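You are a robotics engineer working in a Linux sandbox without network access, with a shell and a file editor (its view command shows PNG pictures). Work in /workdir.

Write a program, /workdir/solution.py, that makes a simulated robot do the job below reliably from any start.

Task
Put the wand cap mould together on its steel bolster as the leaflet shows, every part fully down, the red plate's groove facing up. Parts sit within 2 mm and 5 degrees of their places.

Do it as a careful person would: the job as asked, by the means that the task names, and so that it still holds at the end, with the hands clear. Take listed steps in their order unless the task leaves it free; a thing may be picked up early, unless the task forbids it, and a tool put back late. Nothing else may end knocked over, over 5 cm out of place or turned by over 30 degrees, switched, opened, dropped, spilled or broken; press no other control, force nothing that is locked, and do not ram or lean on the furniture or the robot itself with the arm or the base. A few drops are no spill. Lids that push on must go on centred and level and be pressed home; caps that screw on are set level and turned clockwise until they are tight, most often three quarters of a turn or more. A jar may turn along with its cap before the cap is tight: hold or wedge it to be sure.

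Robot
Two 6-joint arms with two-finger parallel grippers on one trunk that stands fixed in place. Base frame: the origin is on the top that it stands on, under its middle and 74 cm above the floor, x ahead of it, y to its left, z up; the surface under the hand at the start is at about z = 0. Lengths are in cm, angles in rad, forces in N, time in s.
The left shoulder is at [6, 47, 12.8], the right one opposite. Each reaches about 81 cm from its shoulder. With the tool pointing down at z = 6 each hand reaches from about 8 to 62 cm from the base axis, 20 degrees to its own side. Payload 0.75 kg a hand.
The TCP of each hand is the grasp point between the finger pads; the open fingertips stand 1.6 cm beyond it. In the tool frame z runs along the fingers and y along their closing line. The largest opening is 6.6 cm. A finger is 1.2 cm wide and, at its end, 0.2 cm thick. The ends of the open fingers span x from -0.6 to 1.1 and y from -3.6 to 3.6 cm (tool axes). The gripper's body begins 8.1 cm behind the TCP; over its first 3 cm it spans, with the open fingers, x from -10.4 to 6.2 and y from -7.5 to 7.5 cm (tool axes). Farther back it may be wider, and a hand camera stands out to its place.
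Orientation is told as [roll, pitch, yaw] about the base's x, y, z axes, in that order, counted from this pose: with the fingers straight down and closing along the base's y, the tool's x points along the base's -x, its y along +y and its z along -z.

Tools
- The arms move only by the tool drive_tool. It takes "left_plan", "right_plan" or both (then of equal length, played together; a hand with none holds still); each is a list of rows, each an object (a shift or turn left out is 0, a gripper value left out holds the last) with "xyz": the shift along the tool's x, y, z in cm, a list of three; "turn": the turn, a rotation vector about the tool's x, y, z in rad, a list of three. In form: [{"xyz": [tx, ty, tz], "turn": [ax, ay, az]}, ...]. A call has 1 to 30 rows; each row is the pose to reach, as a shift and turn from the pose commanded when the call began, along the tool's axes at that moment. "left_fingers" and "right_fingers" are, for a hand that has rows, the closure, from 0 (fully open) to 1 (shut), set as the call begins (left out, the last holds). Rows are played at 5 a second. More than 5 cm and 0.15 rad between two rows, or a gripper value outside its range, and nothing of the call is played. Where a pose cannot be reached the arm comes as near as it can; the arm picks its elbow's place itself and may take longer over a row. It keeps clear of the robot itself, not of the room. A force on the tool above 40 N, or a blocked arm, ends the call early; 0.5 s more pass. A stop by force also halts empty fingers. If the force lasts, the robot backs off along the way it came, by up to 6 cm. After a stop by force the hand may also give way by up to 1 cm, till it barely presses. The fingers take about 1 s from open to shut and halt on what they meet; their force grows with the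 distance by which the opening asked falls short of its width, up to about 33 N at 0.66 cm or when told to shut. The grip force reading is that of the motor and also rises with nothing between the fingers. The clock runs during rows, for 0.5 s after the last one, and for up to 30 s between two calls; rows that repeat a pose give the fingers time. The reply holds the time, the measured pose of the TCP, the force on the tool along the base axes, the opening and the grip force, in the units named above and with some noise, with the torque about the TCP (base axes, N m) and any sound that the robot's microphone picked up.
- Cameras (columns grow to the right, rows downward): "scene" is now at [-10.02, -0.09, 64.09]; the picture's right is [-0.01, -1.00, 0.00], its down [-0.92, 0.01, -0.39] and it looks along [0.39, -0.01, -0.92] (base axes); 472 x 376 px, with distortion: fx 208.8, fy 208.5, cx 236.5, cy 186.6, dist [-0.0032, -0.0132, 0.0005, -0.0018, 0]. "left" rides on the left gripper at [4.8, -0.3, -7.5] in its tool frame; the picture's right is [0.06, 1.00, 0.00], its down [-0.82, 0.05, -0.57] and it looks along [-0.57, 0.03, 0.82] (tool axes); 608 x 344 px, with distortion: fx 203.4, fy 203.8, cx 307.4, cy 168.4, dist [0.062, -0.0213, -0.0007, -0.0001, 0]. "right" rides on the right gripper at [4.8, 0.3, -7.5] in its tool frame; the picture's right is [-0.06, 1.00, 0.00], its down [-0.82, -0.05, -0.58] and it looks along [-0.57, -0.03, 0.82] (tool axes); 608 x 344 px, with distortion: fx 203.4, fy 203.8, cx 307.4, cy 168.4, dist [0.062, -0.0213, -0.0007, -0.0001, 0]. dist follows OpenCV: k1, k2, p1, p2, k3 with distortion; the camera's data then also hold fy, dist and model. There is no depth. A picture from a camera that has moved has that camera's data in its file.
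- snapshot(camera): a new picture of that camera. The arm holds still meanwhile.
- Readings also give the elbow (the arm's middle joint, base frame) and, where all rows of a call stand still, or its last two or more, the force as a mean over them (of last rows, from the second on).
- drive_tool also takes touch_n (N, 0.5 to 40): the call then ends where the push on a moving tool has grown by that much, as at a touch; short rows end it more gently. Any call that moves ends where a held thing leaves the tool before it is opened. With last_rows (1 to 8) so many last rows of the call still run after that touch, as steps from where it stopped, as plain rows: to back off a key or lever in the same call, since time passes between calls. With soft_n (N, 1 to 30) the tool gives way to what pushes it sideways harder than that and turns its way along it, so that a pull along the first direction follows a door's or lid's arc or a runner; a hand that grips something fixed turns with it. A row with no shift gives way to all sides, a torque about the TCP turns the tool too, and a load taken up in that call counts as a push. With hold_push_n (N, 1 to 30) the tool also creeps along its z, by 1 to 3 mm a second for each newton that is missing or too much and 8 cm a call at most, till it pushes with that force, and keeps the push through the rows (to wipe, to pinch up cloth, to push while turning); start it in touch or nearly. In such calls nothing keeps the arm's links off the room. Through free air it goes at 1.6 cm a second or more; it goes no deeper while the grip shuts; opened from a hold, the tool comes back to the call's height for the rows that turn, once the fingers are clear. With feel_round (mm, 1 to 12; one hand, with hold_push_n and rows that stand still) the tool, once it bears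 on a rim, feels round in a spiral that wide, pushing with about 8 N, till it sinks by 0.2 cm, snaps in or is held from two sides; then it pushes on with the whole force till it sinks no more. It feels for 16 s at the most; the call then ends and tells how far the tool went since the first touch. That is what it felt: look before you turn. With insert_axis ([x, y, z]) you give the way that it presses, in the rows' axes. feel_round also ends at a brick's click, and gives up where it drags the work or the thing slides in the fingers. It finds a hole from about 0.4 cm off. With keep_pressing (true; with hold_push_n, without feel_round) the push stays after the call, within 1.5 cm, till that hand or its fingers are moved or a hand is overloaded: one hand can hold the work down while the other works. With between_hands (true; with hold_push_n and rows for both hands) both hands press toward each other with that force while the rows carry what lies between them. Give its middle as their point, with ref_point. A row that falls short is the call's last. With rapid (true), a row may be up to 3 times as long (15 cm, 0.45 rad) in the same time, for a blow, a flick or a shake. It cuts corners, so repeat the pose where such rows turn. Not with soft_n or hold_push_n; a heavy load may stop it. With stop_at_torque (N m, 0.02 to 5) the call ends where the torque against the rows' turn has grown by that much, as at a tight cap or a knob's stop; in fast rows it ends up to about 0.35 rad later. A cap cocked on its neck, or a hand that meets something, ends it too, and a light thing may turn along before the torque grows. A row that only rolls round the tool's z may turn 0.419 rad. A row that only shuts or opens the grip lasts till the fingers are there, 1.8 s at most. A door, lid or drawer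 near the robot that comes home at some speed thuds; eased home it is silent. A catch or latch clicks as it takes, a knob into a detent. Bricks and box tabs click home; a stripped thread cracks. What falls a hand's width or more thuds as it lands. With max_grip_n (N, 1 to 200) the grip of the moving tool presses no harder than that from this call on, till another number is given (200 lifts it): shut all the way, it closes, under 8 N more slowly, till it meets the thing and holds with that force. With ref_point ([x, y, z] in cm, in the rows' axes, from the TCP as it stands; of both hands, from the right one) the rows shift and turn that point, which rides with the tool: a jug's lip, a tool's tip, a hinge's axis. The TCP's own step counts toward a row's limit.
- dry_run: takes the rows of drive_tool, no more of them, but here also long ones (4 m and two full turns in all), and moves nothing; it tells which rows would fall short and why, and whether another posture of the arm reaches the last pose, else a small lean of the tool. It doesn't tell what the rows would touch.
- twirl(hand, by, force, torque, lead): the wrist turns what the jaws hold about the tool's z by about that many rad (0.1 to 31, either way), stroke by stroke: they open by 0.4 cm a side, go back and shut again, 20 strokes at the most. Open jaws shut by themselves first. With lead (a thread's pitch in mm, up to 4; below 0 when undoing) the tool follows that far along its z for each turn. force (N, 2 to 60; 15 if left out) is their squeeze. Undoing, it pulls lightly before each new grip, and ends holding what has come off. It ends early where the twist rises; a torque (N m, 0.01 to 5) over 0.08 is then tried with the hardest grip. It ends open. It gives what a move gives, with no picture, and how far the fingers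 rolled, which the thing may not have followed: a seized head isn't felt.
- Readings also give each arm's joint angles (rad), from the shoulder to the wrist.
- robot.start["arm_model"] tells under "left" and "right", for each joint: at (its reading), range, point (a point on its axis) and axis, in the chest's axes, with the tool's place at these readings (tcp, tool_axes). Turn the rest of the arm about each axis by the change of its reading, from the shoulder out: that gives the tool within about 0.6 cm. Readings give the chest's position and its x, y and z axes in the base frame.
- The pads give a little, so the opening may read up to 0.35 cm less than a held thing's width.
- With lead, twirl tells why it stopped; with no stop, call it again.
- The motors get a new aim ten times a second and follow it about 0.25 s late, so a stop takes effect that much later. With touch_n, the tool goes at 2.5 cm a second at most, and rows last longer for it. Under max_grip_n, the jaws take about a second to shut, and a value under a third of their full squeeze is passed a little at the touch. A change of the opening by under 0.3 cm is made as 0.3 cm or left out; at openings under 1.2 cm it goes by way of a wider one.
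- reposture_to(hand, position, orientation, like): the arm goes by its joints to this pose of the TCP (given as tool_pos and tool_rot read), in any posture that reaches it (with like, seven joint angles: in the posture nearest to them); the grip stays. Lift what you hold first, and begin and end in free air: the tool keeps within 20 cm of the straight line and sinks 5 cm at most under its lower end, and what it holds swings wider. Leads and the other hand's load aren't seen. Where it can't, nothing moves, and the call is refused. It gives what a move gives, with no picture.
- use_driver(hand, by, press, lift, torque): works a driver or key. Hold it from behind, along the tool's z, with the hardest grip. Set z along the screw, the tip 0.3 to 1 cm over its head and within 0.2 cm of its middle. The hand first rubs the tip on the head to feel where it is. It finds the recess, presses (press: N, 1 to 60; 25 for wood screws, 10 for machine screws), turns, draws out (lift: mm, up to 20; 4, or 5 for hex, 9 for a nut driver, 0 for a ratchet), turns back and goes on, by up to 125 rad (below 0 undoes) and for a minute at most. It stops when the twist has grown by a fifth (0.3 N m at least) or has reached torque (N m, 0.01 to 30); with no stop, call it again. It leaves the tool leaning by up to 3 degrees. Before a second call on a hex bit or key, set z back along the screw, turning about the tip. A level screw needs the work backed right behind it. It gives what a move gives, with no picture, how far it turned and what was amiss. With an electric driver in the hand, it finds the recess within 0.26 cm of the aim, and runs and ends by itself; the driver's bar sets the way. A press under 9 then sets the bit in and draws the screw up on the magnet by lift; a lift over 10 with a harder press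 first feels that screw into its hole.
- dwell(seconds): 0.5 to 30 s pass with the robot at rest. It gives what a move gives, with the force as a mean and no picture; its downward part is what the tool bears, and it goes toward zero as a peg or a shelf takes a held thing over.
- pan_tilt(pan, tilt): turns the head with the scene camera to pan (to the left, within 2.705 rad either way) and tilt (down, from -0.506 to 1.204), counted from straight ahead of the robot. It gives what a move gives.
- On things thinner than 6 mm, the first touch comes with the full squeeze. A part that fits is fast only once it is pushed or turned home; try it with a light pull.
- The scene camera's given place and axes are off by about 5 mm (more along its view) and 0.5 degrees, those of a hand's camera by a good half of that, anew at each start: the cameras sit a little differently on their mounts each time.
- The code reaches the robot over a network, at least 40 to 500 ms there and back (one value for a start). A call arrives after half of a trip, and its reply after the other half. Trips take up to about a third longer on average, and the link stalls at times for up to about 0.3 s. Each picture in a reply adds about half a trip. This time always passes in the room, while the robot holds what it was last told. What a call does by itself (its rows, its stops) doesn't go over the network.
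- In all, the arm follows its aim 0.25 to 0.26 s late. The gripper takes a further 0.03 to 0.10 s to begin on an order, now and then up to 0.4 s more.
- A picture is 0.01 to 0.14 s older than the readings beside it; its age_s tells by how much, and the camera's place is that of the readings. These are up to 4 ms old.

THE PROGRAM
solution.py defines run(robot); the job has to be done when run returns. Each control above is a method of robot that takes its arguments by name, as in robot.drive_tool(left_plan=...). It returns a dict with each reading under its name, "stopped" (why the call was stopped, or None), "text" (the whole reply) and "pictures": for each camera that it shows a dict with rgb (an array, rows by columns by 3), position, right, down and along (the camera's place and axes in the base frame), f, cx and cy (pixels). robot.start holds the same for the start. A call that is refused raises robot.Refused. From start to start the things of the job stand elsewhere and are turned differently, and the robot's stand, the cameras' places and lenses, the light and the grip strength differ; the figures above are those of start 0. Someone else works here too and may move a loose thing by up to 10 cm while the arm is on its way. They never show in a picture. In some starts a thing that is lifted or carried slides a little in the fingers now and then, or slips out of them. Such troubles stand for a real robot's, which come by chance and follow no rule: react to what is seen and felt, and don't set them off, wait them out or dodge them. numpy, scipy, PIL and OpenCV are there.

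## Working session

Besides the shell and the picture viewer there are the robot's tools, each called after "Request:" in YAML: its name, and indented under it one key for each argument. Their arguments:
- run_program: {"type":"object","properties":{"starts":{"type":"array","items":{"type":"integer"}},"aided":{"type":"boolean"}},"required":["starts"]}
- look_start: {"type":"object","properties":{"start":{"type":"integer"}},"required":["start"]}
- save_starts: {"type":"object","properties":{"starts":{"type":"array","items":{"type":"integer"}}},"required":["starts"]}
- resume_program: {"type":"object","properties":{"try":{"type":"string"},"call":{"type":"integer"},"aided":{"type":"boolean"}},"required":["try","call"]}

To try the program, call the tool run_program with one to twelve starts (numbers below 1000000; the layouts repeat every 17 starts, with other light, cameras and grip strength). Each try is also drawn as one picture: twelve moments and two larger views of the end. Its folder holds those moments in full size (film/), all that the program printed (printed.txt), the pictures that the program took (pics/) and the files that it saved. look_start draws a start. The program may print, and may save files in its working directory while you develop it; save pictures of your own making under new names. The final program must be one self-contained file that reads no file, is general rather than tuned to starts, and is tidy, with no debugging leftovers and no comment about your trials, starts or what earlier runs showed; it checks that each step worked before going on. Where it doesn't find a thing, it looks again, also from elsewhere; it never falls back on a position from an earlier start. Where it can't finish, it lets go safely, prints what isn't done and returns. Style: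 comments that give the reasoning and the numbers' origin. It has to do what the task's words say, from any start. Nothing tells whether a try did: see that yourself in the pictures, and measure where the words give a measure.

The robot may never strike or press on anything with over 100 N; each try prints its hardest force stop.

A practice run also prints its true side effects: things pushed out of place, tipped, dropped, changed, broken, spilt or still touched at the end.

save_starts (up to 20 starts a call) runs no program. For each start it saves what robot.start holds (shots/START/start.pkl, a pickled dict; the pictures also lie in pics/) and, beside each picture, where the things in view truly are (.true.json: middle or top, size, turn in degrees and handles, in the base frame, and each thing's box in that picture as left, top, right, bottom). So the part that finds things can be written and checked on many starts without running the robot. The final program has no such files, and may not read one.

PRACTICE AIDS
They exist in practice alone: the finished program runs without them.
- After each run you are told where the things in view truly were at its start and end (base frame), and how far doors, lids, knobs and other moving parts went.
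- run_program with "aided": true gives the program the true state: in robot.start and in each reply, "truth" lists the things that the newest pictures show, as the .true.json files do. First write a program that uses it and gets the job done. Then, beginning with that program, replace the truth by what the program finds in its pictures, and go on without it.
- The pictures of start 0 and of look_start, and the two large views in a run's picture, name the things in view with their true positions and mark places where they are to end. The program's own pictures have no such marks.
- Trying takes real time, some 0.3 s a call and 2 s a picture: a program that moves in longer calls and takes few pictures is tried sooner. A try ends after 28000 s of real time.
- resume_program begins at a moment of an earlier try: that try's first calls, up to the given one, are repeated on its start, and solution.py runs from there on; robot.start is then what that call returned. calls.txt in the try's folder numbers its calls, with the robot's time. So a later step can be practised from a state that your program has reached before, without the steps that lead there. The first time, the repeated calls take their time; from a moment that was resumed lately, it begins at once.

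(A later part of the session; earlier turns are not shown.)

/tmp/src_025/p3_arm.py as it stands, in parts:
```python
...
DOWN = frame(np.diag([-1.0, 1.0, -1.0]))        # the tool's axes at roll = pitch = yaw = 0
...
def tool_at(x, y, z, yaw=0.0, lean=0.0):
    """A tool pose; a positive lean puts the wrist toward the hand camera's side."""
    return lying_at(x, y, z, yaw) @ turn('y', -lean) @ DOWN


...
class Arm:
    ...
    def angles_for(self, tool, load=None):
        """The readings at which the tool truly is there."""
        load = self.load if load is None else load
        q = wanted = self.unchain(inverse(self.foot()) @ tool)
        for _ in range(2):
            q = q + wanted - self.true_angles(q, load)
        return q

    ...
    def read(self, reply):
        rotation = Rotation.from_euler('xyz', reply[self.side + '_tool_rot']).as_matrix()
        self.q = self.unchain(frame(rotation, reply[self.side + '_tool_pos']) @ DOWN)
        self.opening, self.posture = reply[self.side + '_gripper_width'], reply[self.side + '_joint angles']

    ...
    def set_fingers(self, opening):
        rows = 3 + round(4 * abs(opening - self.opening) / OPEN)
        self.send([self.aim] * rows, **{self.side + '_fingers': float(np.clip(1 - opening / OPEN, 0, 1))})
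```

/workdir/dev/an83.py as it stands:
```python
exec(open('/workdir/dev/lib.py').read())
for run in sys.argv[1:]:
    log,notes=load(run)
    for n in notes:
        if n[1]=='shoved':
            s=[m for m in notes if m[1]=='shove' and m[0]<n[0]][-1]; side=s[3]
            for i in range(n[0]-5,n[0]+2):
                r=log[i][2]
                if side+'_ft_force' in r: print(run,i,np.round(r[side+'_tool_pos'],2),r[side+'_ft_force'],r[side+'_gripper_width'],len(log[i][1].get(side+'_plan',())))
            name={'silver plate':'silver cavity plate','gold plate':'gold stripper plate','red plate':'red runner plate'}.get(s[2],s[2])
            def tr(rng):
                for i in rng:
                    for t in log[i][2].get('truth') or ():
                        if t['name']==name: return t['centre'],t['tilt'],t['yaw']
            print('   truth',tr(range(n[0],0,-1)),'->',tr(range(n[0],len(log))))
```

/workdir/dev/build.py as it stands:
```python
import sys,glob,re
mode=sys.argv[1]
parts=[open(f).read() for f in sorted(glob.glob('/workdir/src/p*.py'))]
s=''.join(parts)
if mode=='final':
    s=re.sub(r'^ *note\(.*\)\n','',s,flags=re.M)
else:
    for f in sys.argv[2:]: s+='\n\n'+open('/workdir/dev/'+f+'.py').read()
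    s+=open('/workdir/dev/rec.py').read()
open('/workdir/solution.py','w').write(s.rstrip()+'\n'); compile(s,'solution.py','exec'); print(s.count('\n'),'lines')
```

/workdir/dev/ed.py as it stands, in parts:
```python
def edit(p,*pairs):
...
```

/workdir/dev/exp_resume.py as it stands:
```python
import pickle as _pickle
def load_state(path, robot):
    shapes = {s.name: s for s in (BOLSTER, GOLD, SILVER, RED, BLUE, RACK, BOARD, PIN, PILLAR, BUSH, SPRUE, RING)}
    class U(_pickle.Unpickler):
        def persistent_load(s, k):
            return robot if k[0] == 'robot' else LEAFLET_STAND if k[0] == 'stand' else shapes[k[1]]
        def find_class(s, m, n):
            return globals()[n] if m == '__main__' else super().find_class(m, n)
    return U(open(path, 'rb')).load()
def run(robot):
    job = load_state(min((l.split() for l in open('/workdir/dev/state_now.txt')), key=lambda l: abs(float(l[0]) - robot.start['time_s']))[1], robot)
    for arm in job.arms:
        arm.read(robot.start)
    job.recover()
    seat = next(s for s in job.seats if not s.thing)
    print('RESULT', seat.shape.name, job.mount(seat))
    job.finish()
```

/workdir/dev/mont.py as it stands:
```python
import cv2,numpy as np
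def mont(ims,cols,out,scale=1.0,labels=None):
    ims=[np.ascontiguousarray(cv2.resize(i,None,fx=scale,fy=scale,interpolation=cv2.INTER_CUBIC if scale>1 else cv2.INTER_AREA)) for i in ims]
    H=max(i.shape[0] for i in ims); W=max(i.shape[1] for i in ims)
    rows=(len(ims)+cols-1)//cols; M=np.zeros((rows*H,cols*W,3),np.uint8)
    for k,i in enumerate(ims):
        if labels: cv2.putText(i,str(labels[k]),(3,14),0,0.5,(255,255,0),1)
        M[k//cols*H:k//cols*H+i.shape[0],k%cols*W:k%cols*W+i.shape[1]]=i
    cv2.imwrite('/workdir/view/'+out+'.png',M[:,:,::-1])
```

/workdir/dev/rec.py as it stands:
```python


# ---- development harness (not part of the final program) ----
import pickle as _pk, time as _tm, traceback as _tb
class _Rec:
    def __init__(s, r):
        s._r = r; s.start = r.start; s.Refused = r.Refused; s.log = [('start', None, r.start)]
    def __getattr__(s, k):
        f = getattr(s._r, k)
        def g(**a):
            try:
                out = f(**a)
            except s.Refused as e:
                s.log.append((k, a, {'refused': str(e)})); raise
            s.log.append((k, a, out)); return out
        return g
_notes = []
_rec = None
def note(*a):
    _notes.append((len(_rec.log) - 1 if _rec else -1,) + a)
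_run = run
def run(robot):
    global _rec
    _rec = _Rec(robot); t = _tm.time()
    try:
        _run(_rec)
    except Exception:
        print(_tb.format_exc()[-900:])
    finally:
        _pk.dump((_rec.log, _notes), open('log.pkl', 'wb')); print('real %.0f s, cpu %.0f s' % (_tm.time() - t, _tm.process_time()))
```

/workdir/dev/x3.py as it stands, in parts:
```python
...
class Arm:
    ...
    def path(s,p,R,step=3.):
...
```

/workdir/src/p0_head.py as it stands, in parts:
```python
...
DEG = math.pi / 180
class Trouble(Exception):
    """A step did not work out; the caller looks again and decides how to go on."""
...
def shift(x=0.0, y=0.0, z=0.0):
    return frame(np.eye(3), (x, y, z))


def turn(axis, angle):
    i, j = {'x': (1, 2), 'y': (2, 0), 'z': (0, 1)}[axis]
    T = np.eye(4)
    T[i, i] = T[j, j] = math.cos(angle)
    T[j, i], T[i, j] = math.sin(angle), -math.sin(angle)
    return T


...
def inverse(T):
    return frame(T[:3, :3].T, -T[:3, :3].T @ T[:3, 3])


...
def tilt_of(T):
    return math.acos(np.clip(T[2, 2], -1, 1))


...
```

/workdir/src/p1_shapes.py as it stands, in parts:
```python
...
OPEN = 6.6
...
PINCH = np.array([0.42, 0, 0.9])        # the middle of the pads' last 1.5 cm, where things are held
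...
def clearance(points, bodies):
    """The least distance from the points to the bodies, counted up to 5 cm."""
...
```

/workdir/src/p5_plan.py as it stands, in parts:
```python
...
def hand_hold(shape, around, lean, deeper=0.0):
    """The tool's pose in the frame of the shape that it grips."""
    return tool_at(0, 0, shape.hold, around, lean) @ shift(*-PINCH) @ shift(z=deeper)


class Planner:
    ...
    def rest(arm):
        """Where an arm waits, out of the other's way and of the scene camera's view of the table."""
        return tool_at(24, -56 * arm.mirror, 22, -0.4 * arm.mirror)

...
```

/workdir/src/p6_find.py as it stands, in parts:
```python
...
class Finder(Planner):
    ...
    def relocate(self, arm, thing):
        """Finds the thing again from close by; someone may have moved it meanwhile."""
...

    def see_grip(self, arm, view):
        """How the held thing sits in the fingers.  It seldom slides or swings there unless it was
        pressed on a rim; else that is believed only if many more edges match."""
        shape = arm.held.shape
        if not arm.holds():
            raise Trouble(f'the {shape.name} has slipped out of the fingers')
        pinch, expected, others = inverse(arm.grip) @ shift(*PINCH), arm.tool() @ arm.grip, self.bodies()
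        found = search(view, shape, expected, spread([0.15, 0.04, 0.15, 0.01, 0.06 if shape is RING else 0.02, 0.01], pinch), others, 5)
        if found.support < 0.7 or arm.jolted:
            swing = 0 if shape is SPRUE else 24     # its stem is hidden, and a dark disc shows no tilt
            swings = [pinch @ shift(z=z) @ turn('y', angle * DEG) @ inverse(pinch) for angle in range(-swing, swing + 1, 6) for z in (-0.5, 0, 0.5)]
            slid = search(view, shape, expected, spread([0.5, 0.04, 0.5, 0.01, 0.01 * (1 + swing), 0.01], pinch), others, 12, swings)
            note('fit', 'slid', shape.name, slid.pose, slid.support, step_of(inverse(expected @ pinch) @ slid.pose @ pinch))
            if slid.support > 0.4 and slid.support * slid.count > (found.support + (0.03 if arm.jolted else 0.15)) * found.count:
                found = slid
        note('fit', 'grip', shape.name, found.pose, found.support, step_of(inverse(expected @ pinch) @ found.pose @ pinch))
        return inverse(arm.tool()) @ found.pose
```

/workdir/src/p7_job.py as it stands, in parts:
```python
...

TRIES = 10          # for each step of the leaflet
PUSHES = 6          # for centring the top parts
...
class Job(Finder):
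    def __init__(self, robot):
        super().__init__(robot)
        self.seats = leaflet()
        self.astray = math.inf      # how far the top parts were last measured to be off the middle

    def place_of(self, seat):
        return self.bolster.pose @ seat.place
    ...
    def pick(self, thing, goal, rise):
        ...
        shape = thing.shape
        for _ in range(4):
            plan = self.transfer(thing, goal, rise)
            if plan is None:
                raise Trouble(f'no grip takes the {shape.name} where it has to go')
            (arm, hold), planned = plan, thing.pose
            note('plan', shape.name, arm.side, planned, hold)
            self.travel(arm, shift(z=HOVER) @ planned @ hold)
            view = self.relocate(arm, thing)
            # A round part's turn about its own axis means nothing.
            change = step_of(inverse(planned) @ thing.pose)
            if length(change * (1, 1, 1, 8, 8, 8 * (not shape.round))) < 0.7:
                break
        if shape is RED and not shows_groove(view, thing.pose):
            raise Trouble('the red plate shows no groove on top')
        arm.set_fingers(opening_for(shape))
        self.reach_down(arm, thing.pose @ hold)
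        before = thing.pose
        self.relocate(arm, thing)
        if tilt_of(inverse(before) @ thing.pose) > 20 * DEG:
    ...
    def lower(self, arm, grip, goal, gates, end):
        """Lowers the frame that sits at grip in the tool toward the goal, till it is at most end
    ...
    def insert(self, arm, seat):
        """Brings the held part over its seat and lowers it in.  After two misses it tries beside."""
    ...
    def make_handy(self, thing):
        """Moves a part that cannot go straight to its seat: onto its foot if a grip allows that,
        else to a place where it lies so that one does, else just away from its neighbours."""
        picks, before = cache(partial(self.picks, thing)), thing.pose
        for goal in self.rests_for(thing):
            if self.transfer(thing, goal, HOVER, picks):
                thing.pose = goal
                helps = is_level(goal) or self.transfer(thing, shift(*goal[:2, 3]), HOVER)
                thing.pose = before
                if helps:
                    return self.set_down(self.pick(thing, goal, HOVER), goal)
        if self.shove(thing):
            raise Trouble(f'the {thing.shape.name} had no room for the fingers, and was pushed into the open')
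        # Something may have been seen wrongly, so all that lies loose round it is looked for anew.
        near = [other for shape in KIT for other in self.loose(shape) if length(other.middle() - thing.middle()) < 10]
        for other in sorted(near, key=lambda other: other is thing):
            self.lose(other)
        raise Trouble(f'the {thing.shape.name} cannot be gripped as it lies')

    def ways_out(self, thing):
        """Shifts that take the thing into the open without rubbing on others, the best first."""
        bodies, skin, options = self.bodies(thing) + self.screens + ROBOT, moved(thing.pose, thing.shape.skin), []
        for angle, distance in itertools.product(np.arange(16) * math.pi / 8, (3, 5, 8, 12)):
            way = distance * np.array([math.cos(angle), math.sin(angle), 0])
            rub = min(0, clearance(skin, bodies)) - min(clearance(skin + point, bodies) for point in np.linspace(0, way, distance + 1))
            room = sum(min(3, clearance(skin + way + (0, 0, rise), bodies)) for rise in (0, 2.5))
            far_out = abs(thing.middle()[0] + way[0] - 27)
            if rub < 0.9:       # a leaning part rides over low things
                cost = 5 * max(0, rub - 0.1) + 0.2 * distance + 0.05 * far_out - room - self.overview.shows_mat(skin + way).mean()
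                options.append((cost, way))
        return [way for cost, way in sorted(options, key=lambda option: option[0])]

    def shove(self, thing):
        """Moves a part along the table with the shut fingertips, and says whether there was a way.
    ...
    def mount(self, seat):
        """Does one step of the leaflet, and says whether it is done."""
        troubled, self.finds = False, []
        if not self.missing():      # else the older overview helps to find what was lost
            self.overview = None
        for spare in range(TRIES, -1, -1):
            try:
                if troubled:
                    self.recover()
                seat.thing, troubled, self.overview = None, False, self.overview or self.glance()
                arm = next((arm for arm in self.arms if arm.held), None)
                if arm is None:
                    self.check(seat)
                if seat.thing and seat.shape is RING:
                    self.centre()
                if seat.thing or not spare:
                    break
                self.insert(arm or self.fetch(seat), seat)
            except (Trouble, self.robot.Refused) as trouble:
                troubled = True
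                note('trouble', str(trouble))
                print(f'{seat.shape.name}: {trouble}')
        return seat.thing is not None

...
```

```bash
cd /workdir; export OMP_NUM_THREADS=1; ls -ld --time-style=full-iso runs/02[6-9]* runs/03* | awk '{print $7, $9}' | cut -c1-8,19-; python dev/show.py 035 0 500 -cal -guess -lower -mould -grip -slid -seat | grep -v scene | cut -c1-150 | head -70
```

```text
00:14:27 runs/026_start89
00:11:58 runs/026_start90
00:13:27 runs/026_start91
00:54:58 runs/027_start81
01:23:00 runs/028_start84
01:37:29 runs/029_start85
02:07:39 runs/030_start88
02:41:28 runs/031_start83
02:50:11 runs/032_start84
02:55:36 runs/033_start85
03:01:21 runs/034_start88
03:10:47 runs/035_start83
28 shove sprue bush right [26.26 -6.7   2.01] [-2.12 -2.12  0.  ] 0.50 @[ 0.   -0.2   1.66]t176
32 fit pre sprue bush @[25.63 -7.43  2.71]t180 0.75 [-0.07 -0.04 -0.01 -0.01  0.15 -0.07] 0.82
44 shoved [-2.13 -1.97  0.09]
46 trouble the sprue bush had no room for the fingers, and was pushed into the open
71 plan sprue bush right @[22.83 -9.52 -0.04]t0 @[0.34 0.49 3.04]t168
74 fit pre sprue bush @[23.48 -9.26  2.7 ]t180 0.69 [  0.67   0.23   2.74   4.03 179.85  -0.18] 1.04
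74 trouble no grip takes the sprue bush where it has to go
76 shove sprue bush right [24.13 -7.71  1.05] [-1.15 -2.77  0.  ] -0.20 @[0.07 0.18 1.66]t176
79 fit pre sprue bush @[23.46 -9.28  2.73]t180 0.77 [ 0.02 -0.02 -0.02  0.03 -0.05 -0.03] 1.05
91 shoved [-1.15 -2.61  0.1 ]
93 trouble the sprue bush had no room for the fingers, and was pushed into the open
110 shove sprue bush right [22.54 -9.74  1.04] [-0. -3.  0.] -0.20 @[0.14 0.14 1.66]t176
113 fit pre sprue bush @[ 22.52 -11.45   2.71]t180 0.71 [ 0.01 -0.03 -0.02  0.06 -0.02 -0.01] 1.03
126 shoved [-0.02 -2.86  0.04]
128 trouble the sprue bush had no room for the fingers, and was pushed into the open
148 shove sprue bush right [ 22.81 -15.78   1.06] [0. 3. 0.] -0.20 @[0.   0.2  1.66]t176
151 fit pre sprue bush @[ 22.83 -14.08   2.71]t180 0.77 [-0.01  0.02 -0.   -0.14  0.06 -0.05] 1.06
163 shoved [ 0.01  3.01 -0.03]
165 trouble the sprue bush had no room for the fingers, and was pushed into the open
194 plan sprue bush right @[ 22.68 -11.07  -0.01]t0 @[0.65 0.26 2.95]t160
197 fit pre sprue bush @[ 22.84 -10.99  -0.06]t0 0.87 [ 0.17  0.07 -0.05  0.04  0.01 16.3 ] 1.05
204 reached [0.05 0.03 0.01]
205 fit pre sprue bush @[ 22.91 -10.97   2.78]t180 0.82 [   0.07   -0.01    2.84  -31.91 -176.79    0.42] 0.97
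205 trouble the sprue bush does not lie as it seemed to
209 shove sprue bush right [22.9  -9.3   1.13] [-0. -3.  0.] -0.20 @[0.14 0.14 1.66]t176
212 fit pre sprue bush @[ 22.93 -10.97   2.75]t180 0.82 [-0.02  0.01  0.03  0.1  -0.01 -0.63] 1.02
223 shoved [ 0.   -2.87  0.  ]
225 trouble the sprue bush had no room for the fingers, and was pushed into the open
245 shove sprue bush right [ 23.15 -15.56   1.06] [0. 3. 0.] -0.20 @[0.14 0.14 1.66]t176
248 fit pre sprue bush @[ 23.16 -13.8    2.71]t180 0.73 [-0.01  0.08  0.01  0.03 -0.08  0.13] 1.10
260 shoved [ 0.01  2.93 -0.03]
262 trouble the sprue bush had no room for the fingers, and was pushed into the open
280 plan sprue bush right @[ 21.96 -11.39  -0.04]t0 @[0.38 0.46 3.04]t168
284 fit pre sprue bush @[ 22.51 -11.15   2.74]t180 0.64 [  0.59   0.15   2.78  14.54 179.32   0.16] 1.06
284 trouble no grip takes the sprue bush where it has to go
286 shove sprue bush right [22.51 -9.46  1.09] [-0. -3.  0.] -0.20 @[0.14 0.14 1.66]t176
289 fit pre sprue bush @[ 22.54 -11.16   2.73]t180 0.76 [-0.02 -0.02  0.01  0.09  0.05  0.02] 1.00
301 shoved [-0.01 -2.92  0.12]
303 trouble the sprue bush had no room for the fingers, and was pushed into the open
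```

```bash
cd /workdir; export OMP_NUM_THREADS=1; python dev/an83.py 032 033 034 | grep -E "truth"; for r in 033 034; do python dev/show.py $r 0 500 -cal -guess -lower -mould -grip -slid -seat | grep -E "shove|examine|plan" | cut -c1-150; done
```

```text
   truth None -> ([31.6, 2.3, 5.9], 179, -90.0)
   truth ([24.8, 8.1, 2.2], 6, 96.0) -> ([24.8, 8.1, 2.2], 6, 96.0)
   truth ([24.0, 8.8, 1.9], 9, 101.0) -> ([24.0, 8.8, 1.9], 9, 101.0)
   truth ([29.5, 13.9, 2.2], 21, 48.0) -> ([29.5, 13.9, 2.2], 21, 48.0)
   truth ([23.5, 8.0, 0.9], 3, 49.0) -> ([23.5, 8.0, 0.9], 3, 49.0)
24 fit examine gold plate @[27.45  5.39  2.37]t2 0.94 [ 0.87 -2.19  1.57  1.97  0.12 -0.25] 702
27 shove gold plate left [27.42  6.68  3.37] [-8.49  8.49  0.  ] 0 @[0.38 0.38 1.6 ]t158
44 shoved [-8.43  8.32 -0.23]
66 fit examine gold plate @[24.57  7.8   1.71]t6 0.93 [ 0.57 -1.77  0.91 -2.12 -5.32 -3.15] 726
69 shove gold plate left [24.47  9.19  2.58] [-8.49  8.49  0.  ] 0 @[0.14 0.52 1.6 ]t158
85 shoved [-8.5   8.49 -0.12]
106 fit examine gold plate @[23.79  8.55  1.42]t9 0.86 [ 0.31 -1.64  0.62 -3.8  -8.06 -3.94] 726
109 plan gold plate left @[23.79  8.55  1.42]t9 @[-0.64  0.    1.94]t168
21 fit examine red plate @[30.93 14.23  1.76]t21 0.81 [ 0.3   0.64  0.96 21.13 -0.79 -0.57] 534
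24 shove red plate left [25.95  9.61  2.77] [-2.12 -2.12  0.  ] 0 @[ 0.52 -0.14  1.6 ]t158
39 shoved [-2.21 -2.15 -0.35]
58 fit examine red plate @[30.15 13.65  1.72]t20 0.81 [ 0.88  0.8   0.92 19.82  5.13  2.02] 534
61 shove red plate left [25.28  8.81  2.1 ] [-8.49 -8.49  0.  ] 0 @[ 0.52 -0.14  1.6 ]t158
77 shoved [-8.4  -8.5  -0.29]
100 fit examine red plate @[24.01  8.02  0.48]t2 0.75 [-0.53  0.85 -0.32 -0.66  2.2   1.02] 533
103 plan red plate left @[24.16  8.15  0.  ]t0 @[0.64 0.   1.94]t168
```

```bash
cd /workdir; cat > /tmp/e3.py <<'EOF'
exec(open('/workdir/dev/ed.py').read())
edit('src/p5_plan.py',
 ('''    """The tool's pose in the frame of the shape that it grips."""
    return tool_at(0, 0, shape.hold, around, lean) @ shift(*-PINCH) @ shift(z=deeper)''',
  '''    """The tool's pose in the frame of the shape that it grips.  A part that stands on its head is
    taken farther from that end, so that the fingertips stay off the mat."""
    return tool_at(0, 0, shape.hold - 0.55 * (abs(lean) > 115 * DEG), around, lean) @ shift(*-PINCH) @ shift(z=deeper)'''))
EOF
python /tmp/e3.py; cat > dev/an84.py <<'EOF'
# plans for an upside-down sprue at several places
exec(open('/workdir/dev/lib.py').read())
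exec(open('/workdir/dev/exp_resume.py').read().split('def run')[0])
class Stop(BaseException): pass
def note(*a):
    if a[0] in('shove','plan'): print(a[0],a[2], 'lean to axis %.0f'%(tilt_of(a[-1]@DOWN)/DEG),end=' '); raise Stop
j=load_state('/workdir/dev/state_025_start83_968.pkl',None)
for a in j.arms:
    if a.held: th=a.held; a.held=None; a.grip=None; a.load=0
    a.q=a.angles_for(j.rest(a)); a.opening=OPEN
for x,y in eval(sys.argv[1]):
    th.pose=shift(x,y,2.72)@turn('y',math.pi-0.001); t=time.process_time(); print((x,y),end=' ')
    try: j.make_handy(th)
    except Stop: pass
    except Trouble as e: print(e)
    print('cpu %.0f'%(time.process_time()-t),flush=True)
EOF
export OMP_NUM_THREADS=1; python dev/an84.py "[(25.5,-7.3),(22.5,-11.4),(14,-13),(16,-32),(8,-25)]" & python dev/an84.py "[(30,-45),(44,-20),(20,15),(40,3),(52,-25)]"; wait
```

```text
(30, -45) plan right lean to axis 130 cpu 8
(44, -20) plan right lean to axis 135 cpu 10
(25.5, -7.3) plan right lean to axis 130 cpu 21
(20, 15) plan left lean to axis 130 cpu 14
(22.5, -11.4) plan right lean to axis 130 cpu 15
(14, -13) plan right lean to axis 140 cpu 7
(40, 3) plan right lean to axis 135 cpu 19
(16, -32) plan right lean to axis 130 cpu 10
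(52, -25) plan right lean to axis 140 cpu 9
(8, -25) plan right lean to axis 135 cpu 7
```

```bash
cd /workdir; python dev/build.py dev exp_resume
```

```text
2216 lines
```

Request:
resume_program:
  try: "025_start83"
  call: 968
  aided: true

```text
start 83: the program ran to its end; ended at 1957 s after 153 calls; force stops 0; side effects: none; picture: runs/036_start83/film.png
truly, at the start (base frame, cm): mould bolster middle [29.1, 3.7, 1.2], turned -92.0 degrees; gold stripper plate middle [34.8, 36.0, 2.1], turned 0.0 degrees; silver cavity plate middle [41.3, 10.2, 2.0], turned 94.0 degrees; red runner plate middle [34.8, 44.5, 2.1], turned 0.0 degrees; blue top plate middle [34.8, 27.5, 2.3], turned 0.0 degrees; core pin middle [35.9, -44.0, 2.3], turned -177.0 degrees; core pin middle [44.1, -5.5, 2.3], turned 115.0 degrees; core pin middle [23.4, -31.6, 2.3], turned -162.0 degrees; core pin middle [15.6, -36.7, 2.3], turned -69.0 degrees; guide pillar middle [36.8, -14.5, 4.1], turned -90.0 degrees; guide bush middle [36.8, -24.9, 1.7], turned -90.0 degrees; guide pillar middle [36.8, -19.7, 4.1], turned -90.0 degrees; guide bush middle [36.5, -5.6, 1.1], turned 93.0 degrees; sprue bush middle [13.0, -30.4, 1.4], turned 130.0 degrees; locating ring middle [35.2, -37.7, 2.0], turned -166.0 degrees; plate board middle [34.8, 31.7, 0.8], turned -90.0 degrees
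truly, at the end (base frame, cm): mould bolster middle [29.1, 3.7, 1.2], turned -92.0 degrees; gold stripper plate middle [29.1, 3.7, 2.9], turned 88.0 degrees; silver cavity plate middle [29.1, 3.7, 4.5], turned 88.0 degrees; red runner plate middle [29.1, 3.7, 6.1], turned 88.0 degrees; blue top plate middle [29.1, 3.8, 7.3], turned 88.0 degrees; sprue bush middle [29.1, 3.8, 8.1], turned 2.0 degrees; locating ring middle [35.2, -37.7, 2.0], turned -166.0 degrees; blue hose plug middle [47.1, 50.2, 0.7], turned 180.0 degrees; black hose plug middle [47.1, -45.7, 0.7], turned 0.0 degrees; plate board middle [34.8, 31.7, 0.8], turned -90.0 degrees; blue hose plug middle [51.5, 50.2, 0.7], turned -180.0 degrees; black hose plug middle [51.5, -45.7, 0.7], turned 0.0 degrees; blue air hose middle [49.3, 39.1, 0.4]; blue hose plug middle [55.6, 50.2, 0.7], turned 180.0 degrees; core rack middle [33.8, -25.3, 0.7], turned -90.0 degrees; black hose plug middle [55.6, -45.7, 0.7], turned 0.0 degrees
RESULT sprue bush True
real 277 s, cpu 38 s
```

```bash
cd /workdir; cat > /tmp/e4.py <<'EOF'
exec(open('/workdir/dev/ed.py').read())
edit('src/p7_job.py',
 ("TRIES = 10  ", "TRIES = 12  "),
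 ("""        self.astray = math.inf      # how far the top parts were last measured to be off the middle
""", """        self.astray = math.inf      # how far the top parts were last measured to be off the middle
        self.looked_twice = False   # whether a part that allows no grip was looked for anew in this step
"""),
 ("""        if self.shove(thing):
            raise Trouble(f'the {thing.shape.name} had no room for the fingers, and was pushed into the open')
        # Something may have been seen wrongly, so all that lies loose round it is looked for anew.
""", """        if self.looked_twice and self.shove(thing):
            raise Trouble(f'the {thing.shape.name} could not be gripped as it lay, and was pushed aside')
        # Something may have been seen wrongly, so all that lies loose round it is looked for anew.
        self.looked_twice = True
"""),
 ("troubled, self.finds = False, []", "troubled, self.looked_twice, self.finds = False, False, []"),
 ("""        for angle, distance in itertools.product(np.arange(16) * math.pi / 8, (3, 5, 8, 12)):
""", """        gap = clearance(skin, bodies)
        if gap < -0.45:     # it stands in a pocket or hole, and would take the rack or the mould along
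            return []
        for angle, distance in itertools.product(np.arange(16) * math.pi / 8, (3, 5, 8, 12)):
"""),
 ("rub = min(0, clearance(skin, bodies)) - min(", "rub = min(0, gap) - min("),
 ("""        self.relocate(arm, thing)
        arm.set_fingers(0)
        self.lower(arm, inverse(hold), shift(*spot_for""", """        self.confirm(arm, thing, 1.0)
        arm.set_fingers(0)
        self.lower(arm, inverse(hold), shift(*spot_for"""),
 ("""        self.relocate(arm, thing)
        if tilt_of(inverse(before) @ thing.pose) > 20 * DEG:
            raise Trouble(f'the {shape.name} does not lie as it seemed to')
""", """        self.confirm(arm, thing)
"""))
edit('src/p7_job.py', ("self.confirm(arm, thing, 1.0)", "self.confirm(arm, thing)"))
edit('src/p6_find.py',
 ("""    def see_grip(self, arm, view):""", '''    def confirm(self, arm, thing):
        """A last look before the fingers touch the thing."""
        before = thing.pose
        self.relocate(arm, thing)
        if tilt_of(inverse(before) @ thing.pose) > 20 * DEG:
            raise Trouble(f'the {thing.shape.name} does not lie as it seemed to')

    def see_grip(self, arm, view):'''))
EOF
python /tmp/e4.py; grep -n -B3 -A4 "self.confirm" src/p7_job.py; ls runs/026_start90 runs/026_start90/pics | head -30; ls runs/026_start90/pics | wc -l; awk '$4=="snapshot"{printf "%s ",$1}' runs/026_start90/calls.txt | cut -c1-500; grep -n pan_tilt runs/026_start90/calls.txt | head
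```

```text
241-        arm.set_fingers(opening_for(shape))
242-        self.reach_down(arm, thing.pose @ hold)
243-        before = thing.pose
244:        self.confirm(arm, thing)
245-        if length((thing.pose - before)[:2, 3]) > 0.15:
246-            arm.move(shift(z=0.8) @ arm.tool(), 0.4)
247-            self.reach_down(arm, thing.pose @ hold)
248-        arm.set_fingers(0)
--
527-        hold = touch[1]
528-        note('shove', shape.name, arm.side, spots[0], way, share, hold)
529-        self.travel(arm, shift(*spots[0] + (0, 0, HOVER)) @ hold)
530:        self.confirm(arm, thing)
531-        arm.set_fingers(0)
532-        self.lower(arm, inverse(hold), shift(*spot_for(way, share)), [0.0 if wide else 1.0], -0.6 if wide else 0.1)
533-        start = arm.tool()
534-        arm.move(shift(*way) @ shift(z=-wide * 4 / arm.firmness()) @ start, 0.5, free=False)
runs/026_start90:
calls.txt
film
film.png
pics
printed.txt
solution.py

runs/026_start90/pics:
000_left.json
000_left.png
000_right.json
000_right.png
000_scene.json
000_scene.png
012_scene.json
012_scene.png
018_left.json
018_left.png
021_left.json
021_left.png
025_left.json
025_left.png
028_left.json
028_left.png
033_left.json
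033_left.png
037_left.json
037_left.png
042_left.json
302
10 14 17 20 23 27 30 34 41 44 47 50 54 57 61 64 67 71 75 78 81 87 90 93 96 99 102 108 111 114 117 122 126 134 140 143 152 159 164 169 179 182 185 188 191 194 197 201 209 215 218 229 236 241 245 254 260 263 273 280 285 289 298 304 307 316 323 328 332 339 345 348 361 368 373 376 383 389 392 402 410 415 418 426 432 451 458 461 466 470 481 487 506 513 516 521 525 535 540 543 557 564 580 585 589 596 602 605 620 627 644 649 652 665 672 685 689 700 707 710 715 718 726 732 746 753 756 761 765 775 781 78
9:9 15.9 s pan_tilt
121:121 240.5 s pan_tilt
163:163 311.2 s pan_tilt
178:178 362.7 s pan_tilt
240:240 466.2 s pan_tilt
284:284 538.8 s pan_tilt
327:327 606.9 s pan_tilt
372:372 675.0 s pan_tilt
414:414 745.0 s pan_tilt
465:465 824.9 s pan_tilt
```

```bash
cd /workdir; ls runs/026_start90/pics | grep png | awk -F_ '$1>=160 && $1<=222' | tr '\n' ' '; python - <<'EOF'
import sys,glob,cv2,os
sys.path.insert(0,'/workdir/dev')
from mont import mont
fs=[f for f in sorted(glob.glob('/workdir/runs/026_start90/pics/*right.png')) if 165<=int(os.path.basename(f)[:3])<=222]
fs=[fs[0],fs[1],fs[-3],fs[-2]]
mont([cv2.imread(f)[...,::-1].copy() for f in fs],2,'a',1.3,[os.path.basename(f) for f in fs])
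EOF
```

```text
162_right.png 169_right.png 172_right.png 182_right.png 190_right.png 195_scene.png 200_right.png 212_scene.png 215_right.png 218_right.png 221_right.png 
```

View /workdir/view/a.png

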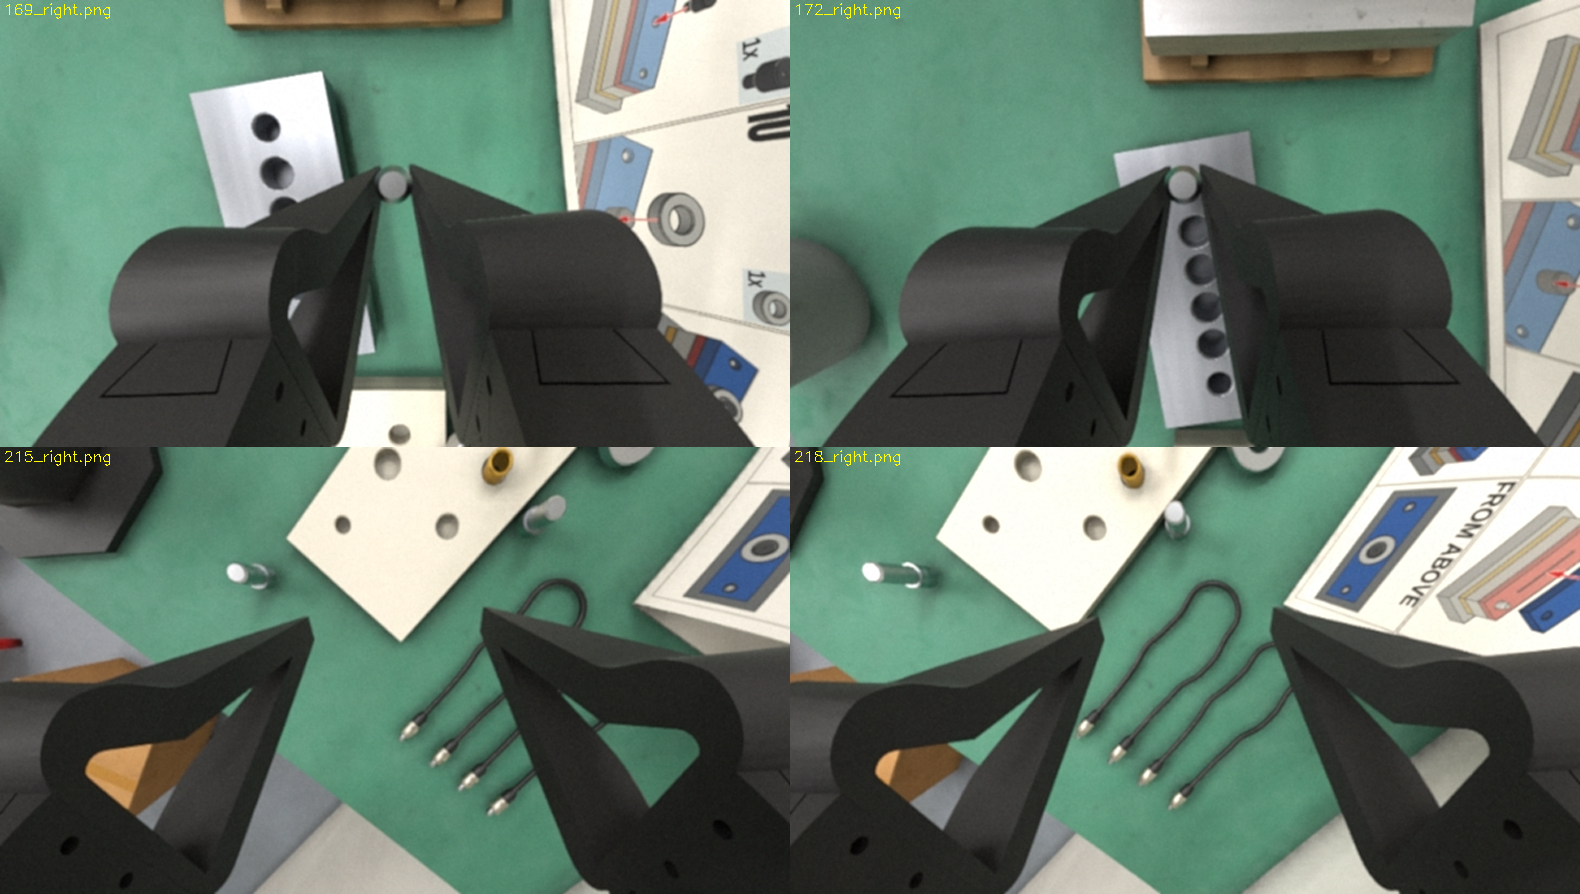

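View /workdir/runs/026_start90/pics/200_right.png

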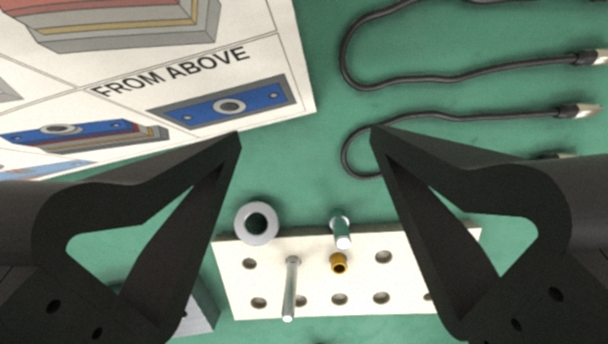

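```bash
cd /workdir; export OMP_NUM_THREADS=1; (timeout 400 python dev/mock.py 12 | cut -c1-250) & (timeout 400 python dev/mock.py 3 | cut -c1-250); wait; sed -n '470,545p' src/p7_job.py
```

```text
The mould is assembled.
3 ok t=1385 calls=581 pics=133 cpu=56 guipi:r27 guipi:r12 corpi:r20 corpi:r12 corpi:r12 corpi:r4 golpl:l12 silpl:l12 guibu:r35 guibu:r12 redpl:l12 blupl:l12 sprbu:r12 locri:r-16 
    151 129 213 [60] 135 154 211 [60] 124 126 141 [108] 98 90 139 [110] 93 71 108 [112] 61 76 113 [111] 96 152 [129] 97 [62] 150 48 [139] 71 [170] 140 152 392 275 [21] 166 194 227 297 [22] 157 48 [88] 88 [104] 132 47 [120] 83 [102] 76 88 116 [65] 71 
The mould is assembled.
12 ok t=1376 calls=593 pics=136 cpu=55 guipi:r12 guipi:r12 corpi:r12 corpi:r12 corpi:r12 corpi:r-45 corpi:r12 golpl:l12 silpl:l18 guibu:r12 guibu:r12 redpl:l12 blupl:l12 sprbu:r12 locri:r-8 
    122 149 226 [59] 141 90 207 [60] 105 112 159 [110] 96 89 132 [111] 87 71 110 [110] 89 95 117 [110] 95 98 [82] 97 [64] 149 49 [146] 66 [121] 185 212 388 278 [21] 187 144 274 296 [22] 161 48 [90] 69 [64] 130 45 [146] 81 [101] 88 106 109 [65] 63 67 
        picks, before = cache(partial(self.picks, thing)), thing.pose
        for goal in self.rests_for(thing):
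            if self.transfer(thing, goal, HOVER, picks):
                thing.pose = goal
                helps = is_level(goal) or self.transfer(thing, shift(*goal[:2, 3]), HOVER)
                thing.pose = before
                if helps:
                    return self.set_down(self.pick(thing, goal, HOVER), goal)
        if self.looked_twice and self.shove(thing):
            raise Trouble(f'the {thing.shape.name} could not be gripped as it lay, and was pushed aside')
        # Something may have been seen wrongly, so all that lies loose round it is looked for anew.
        self.looked_twice = True
        near = [other for shape in KIT for other in self.loose(shape) if length(other.middle() - thing.middle()) < 10]
        for other in sorted(near, key=lambda other: other is thing):
            self.lose(other)
        raise Trouble(f'the {thing.shape.name} cannot be gripped as it lies')

    def ways_out(self, thing):
        """Shifts that take the thing into the open without rubbing on others, the best first."""
        bodies, skin, options = self.bodies(thing) + self.screens + ROBOT, moved(thing.pose, thing.shape.skin), []
        gap = clearance(skin, bodies)
        if gap < -0.45:     # it stands in a pocket or hole, and would take the rack or the mould along
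            return []
        for angle, distance in itertools.product(np.arange(16) * math.pi / 8, (3, 5, 8, 12)):
            way = distance * np.array([math.cos(angle), math.sin(angle), 0])
            rub = min(0, gap) - min(clearance(skin + point, bodies) for point in np.linspace(0, way, distance + 1))
            room = sum(min(3, clearance(skin + way + (0, 0, rise), bodies)) for rise in (0, 2.5))
            far_out = abs(thing.middle()[0] + way[0] - 27)
            if rub < 0.9:       # a leaning part rides over low things
                cost = 5 * max(0, rub - 0.1) + 0.2 * distance + 0.05 * far_out - room - self.overview.shows_mat(skin + way).mean()
                options.append((cost, way))
        return [way for cost, way in sorted(options, key=lambda option: option[0])]

    def shove(self, thing):
        """Moves a part along the table with the shut fingertips, and says whether there was a way.
        A small part is pushed from behind.  A wide one would slide away under them, so they lean
        and hook a corner into one of its holes."""
        def spot_for(way, share):
            if wide:
                hook = min(shape.hooks, key=lambda hook: length(thing.pose[:3, :2] @ hook - unit(way)))
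                return moved(thing.pose, (*hook, shape.height))
            skin = moved(thing.pose, shape.skin) - thing.middle()
            height = share * skin[:, 2].max()
            return thing.middle() + (0, 0, height) - unit(way) * (0.5 - (skin[skin[:, 2] > height] @ unit(way)).min())

        shape, wide = thing.shape, thing.shape.width > 4
        arms = sorted(self.arms, key=lambda arm: length((arm.shoulder - thing.pose)[:2, 3]))
        for way, share, arm in itertools.product(self.ways_out(thing), (0,) if wide else (-0.2, 0.5), arms):
            spots = spot_for(way, share) + np.linspace(0, way, round(length(way) / 2) + 1)
            # The fingers' flat sides are steep enough not to ride out of a hole.
            turns = math.atan2(way[1], way[0]) / DEG + (np.array([-120, -90, -60, 60, 90, 120]) if wide else np.arange(0, 360, 45))
            touch = self.touches(arm, thing, [shift(*spot - (0, 0, 0.3)) for spot in spots], 0.0, turns,
                                 (-22, 22) if wide else (-4, -22, 22))
            if touch:
                break
        else:
            return False
        hold = touch[1]
        note('shove', shape.name, arm.side, spots[0], way, share, hold)
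        self.travel(arm, shift(*spots[0] + (0, 0, HOVER)) @ hold)
        self.confirm(arm, thing)
        arm.set_fingers(0)
        self.lower(arm, inverse(hold), shift(*spot_for(way, share)), [0.0 if wide else 1.0], -0.6 if wide else 0.1)
        start = arm.tool()
        arm.move(shift(*way) @ shift(z=-wide * 4 / arm.firmness()) @ start, 0.5, free=False)
        note('shoved', (arm.tool() - start)[:3, 3])
        thing.pose = shift(*way) @ thing.pose
        self.lift_clear(arm, arm.tool())
        self.lose(thing)
        return True

    # The steps

    def fetch(self, seat):
        """Picks up a part for the seat, and returns the arm that holds it."""
        if self.last_seen is not None or not self.loose(seat.shape):
```

```bash
cd /workdir; python dev/build.py dev; grep -c "DROPPED\|load_state" solution.py; rm -rf /tmp/src_037; cp -r src /tmp/src_037; df -h /workdir | tail -1
```

```text
2207 lines
0
/dev/vda        252G   16G   66G  19% /
```

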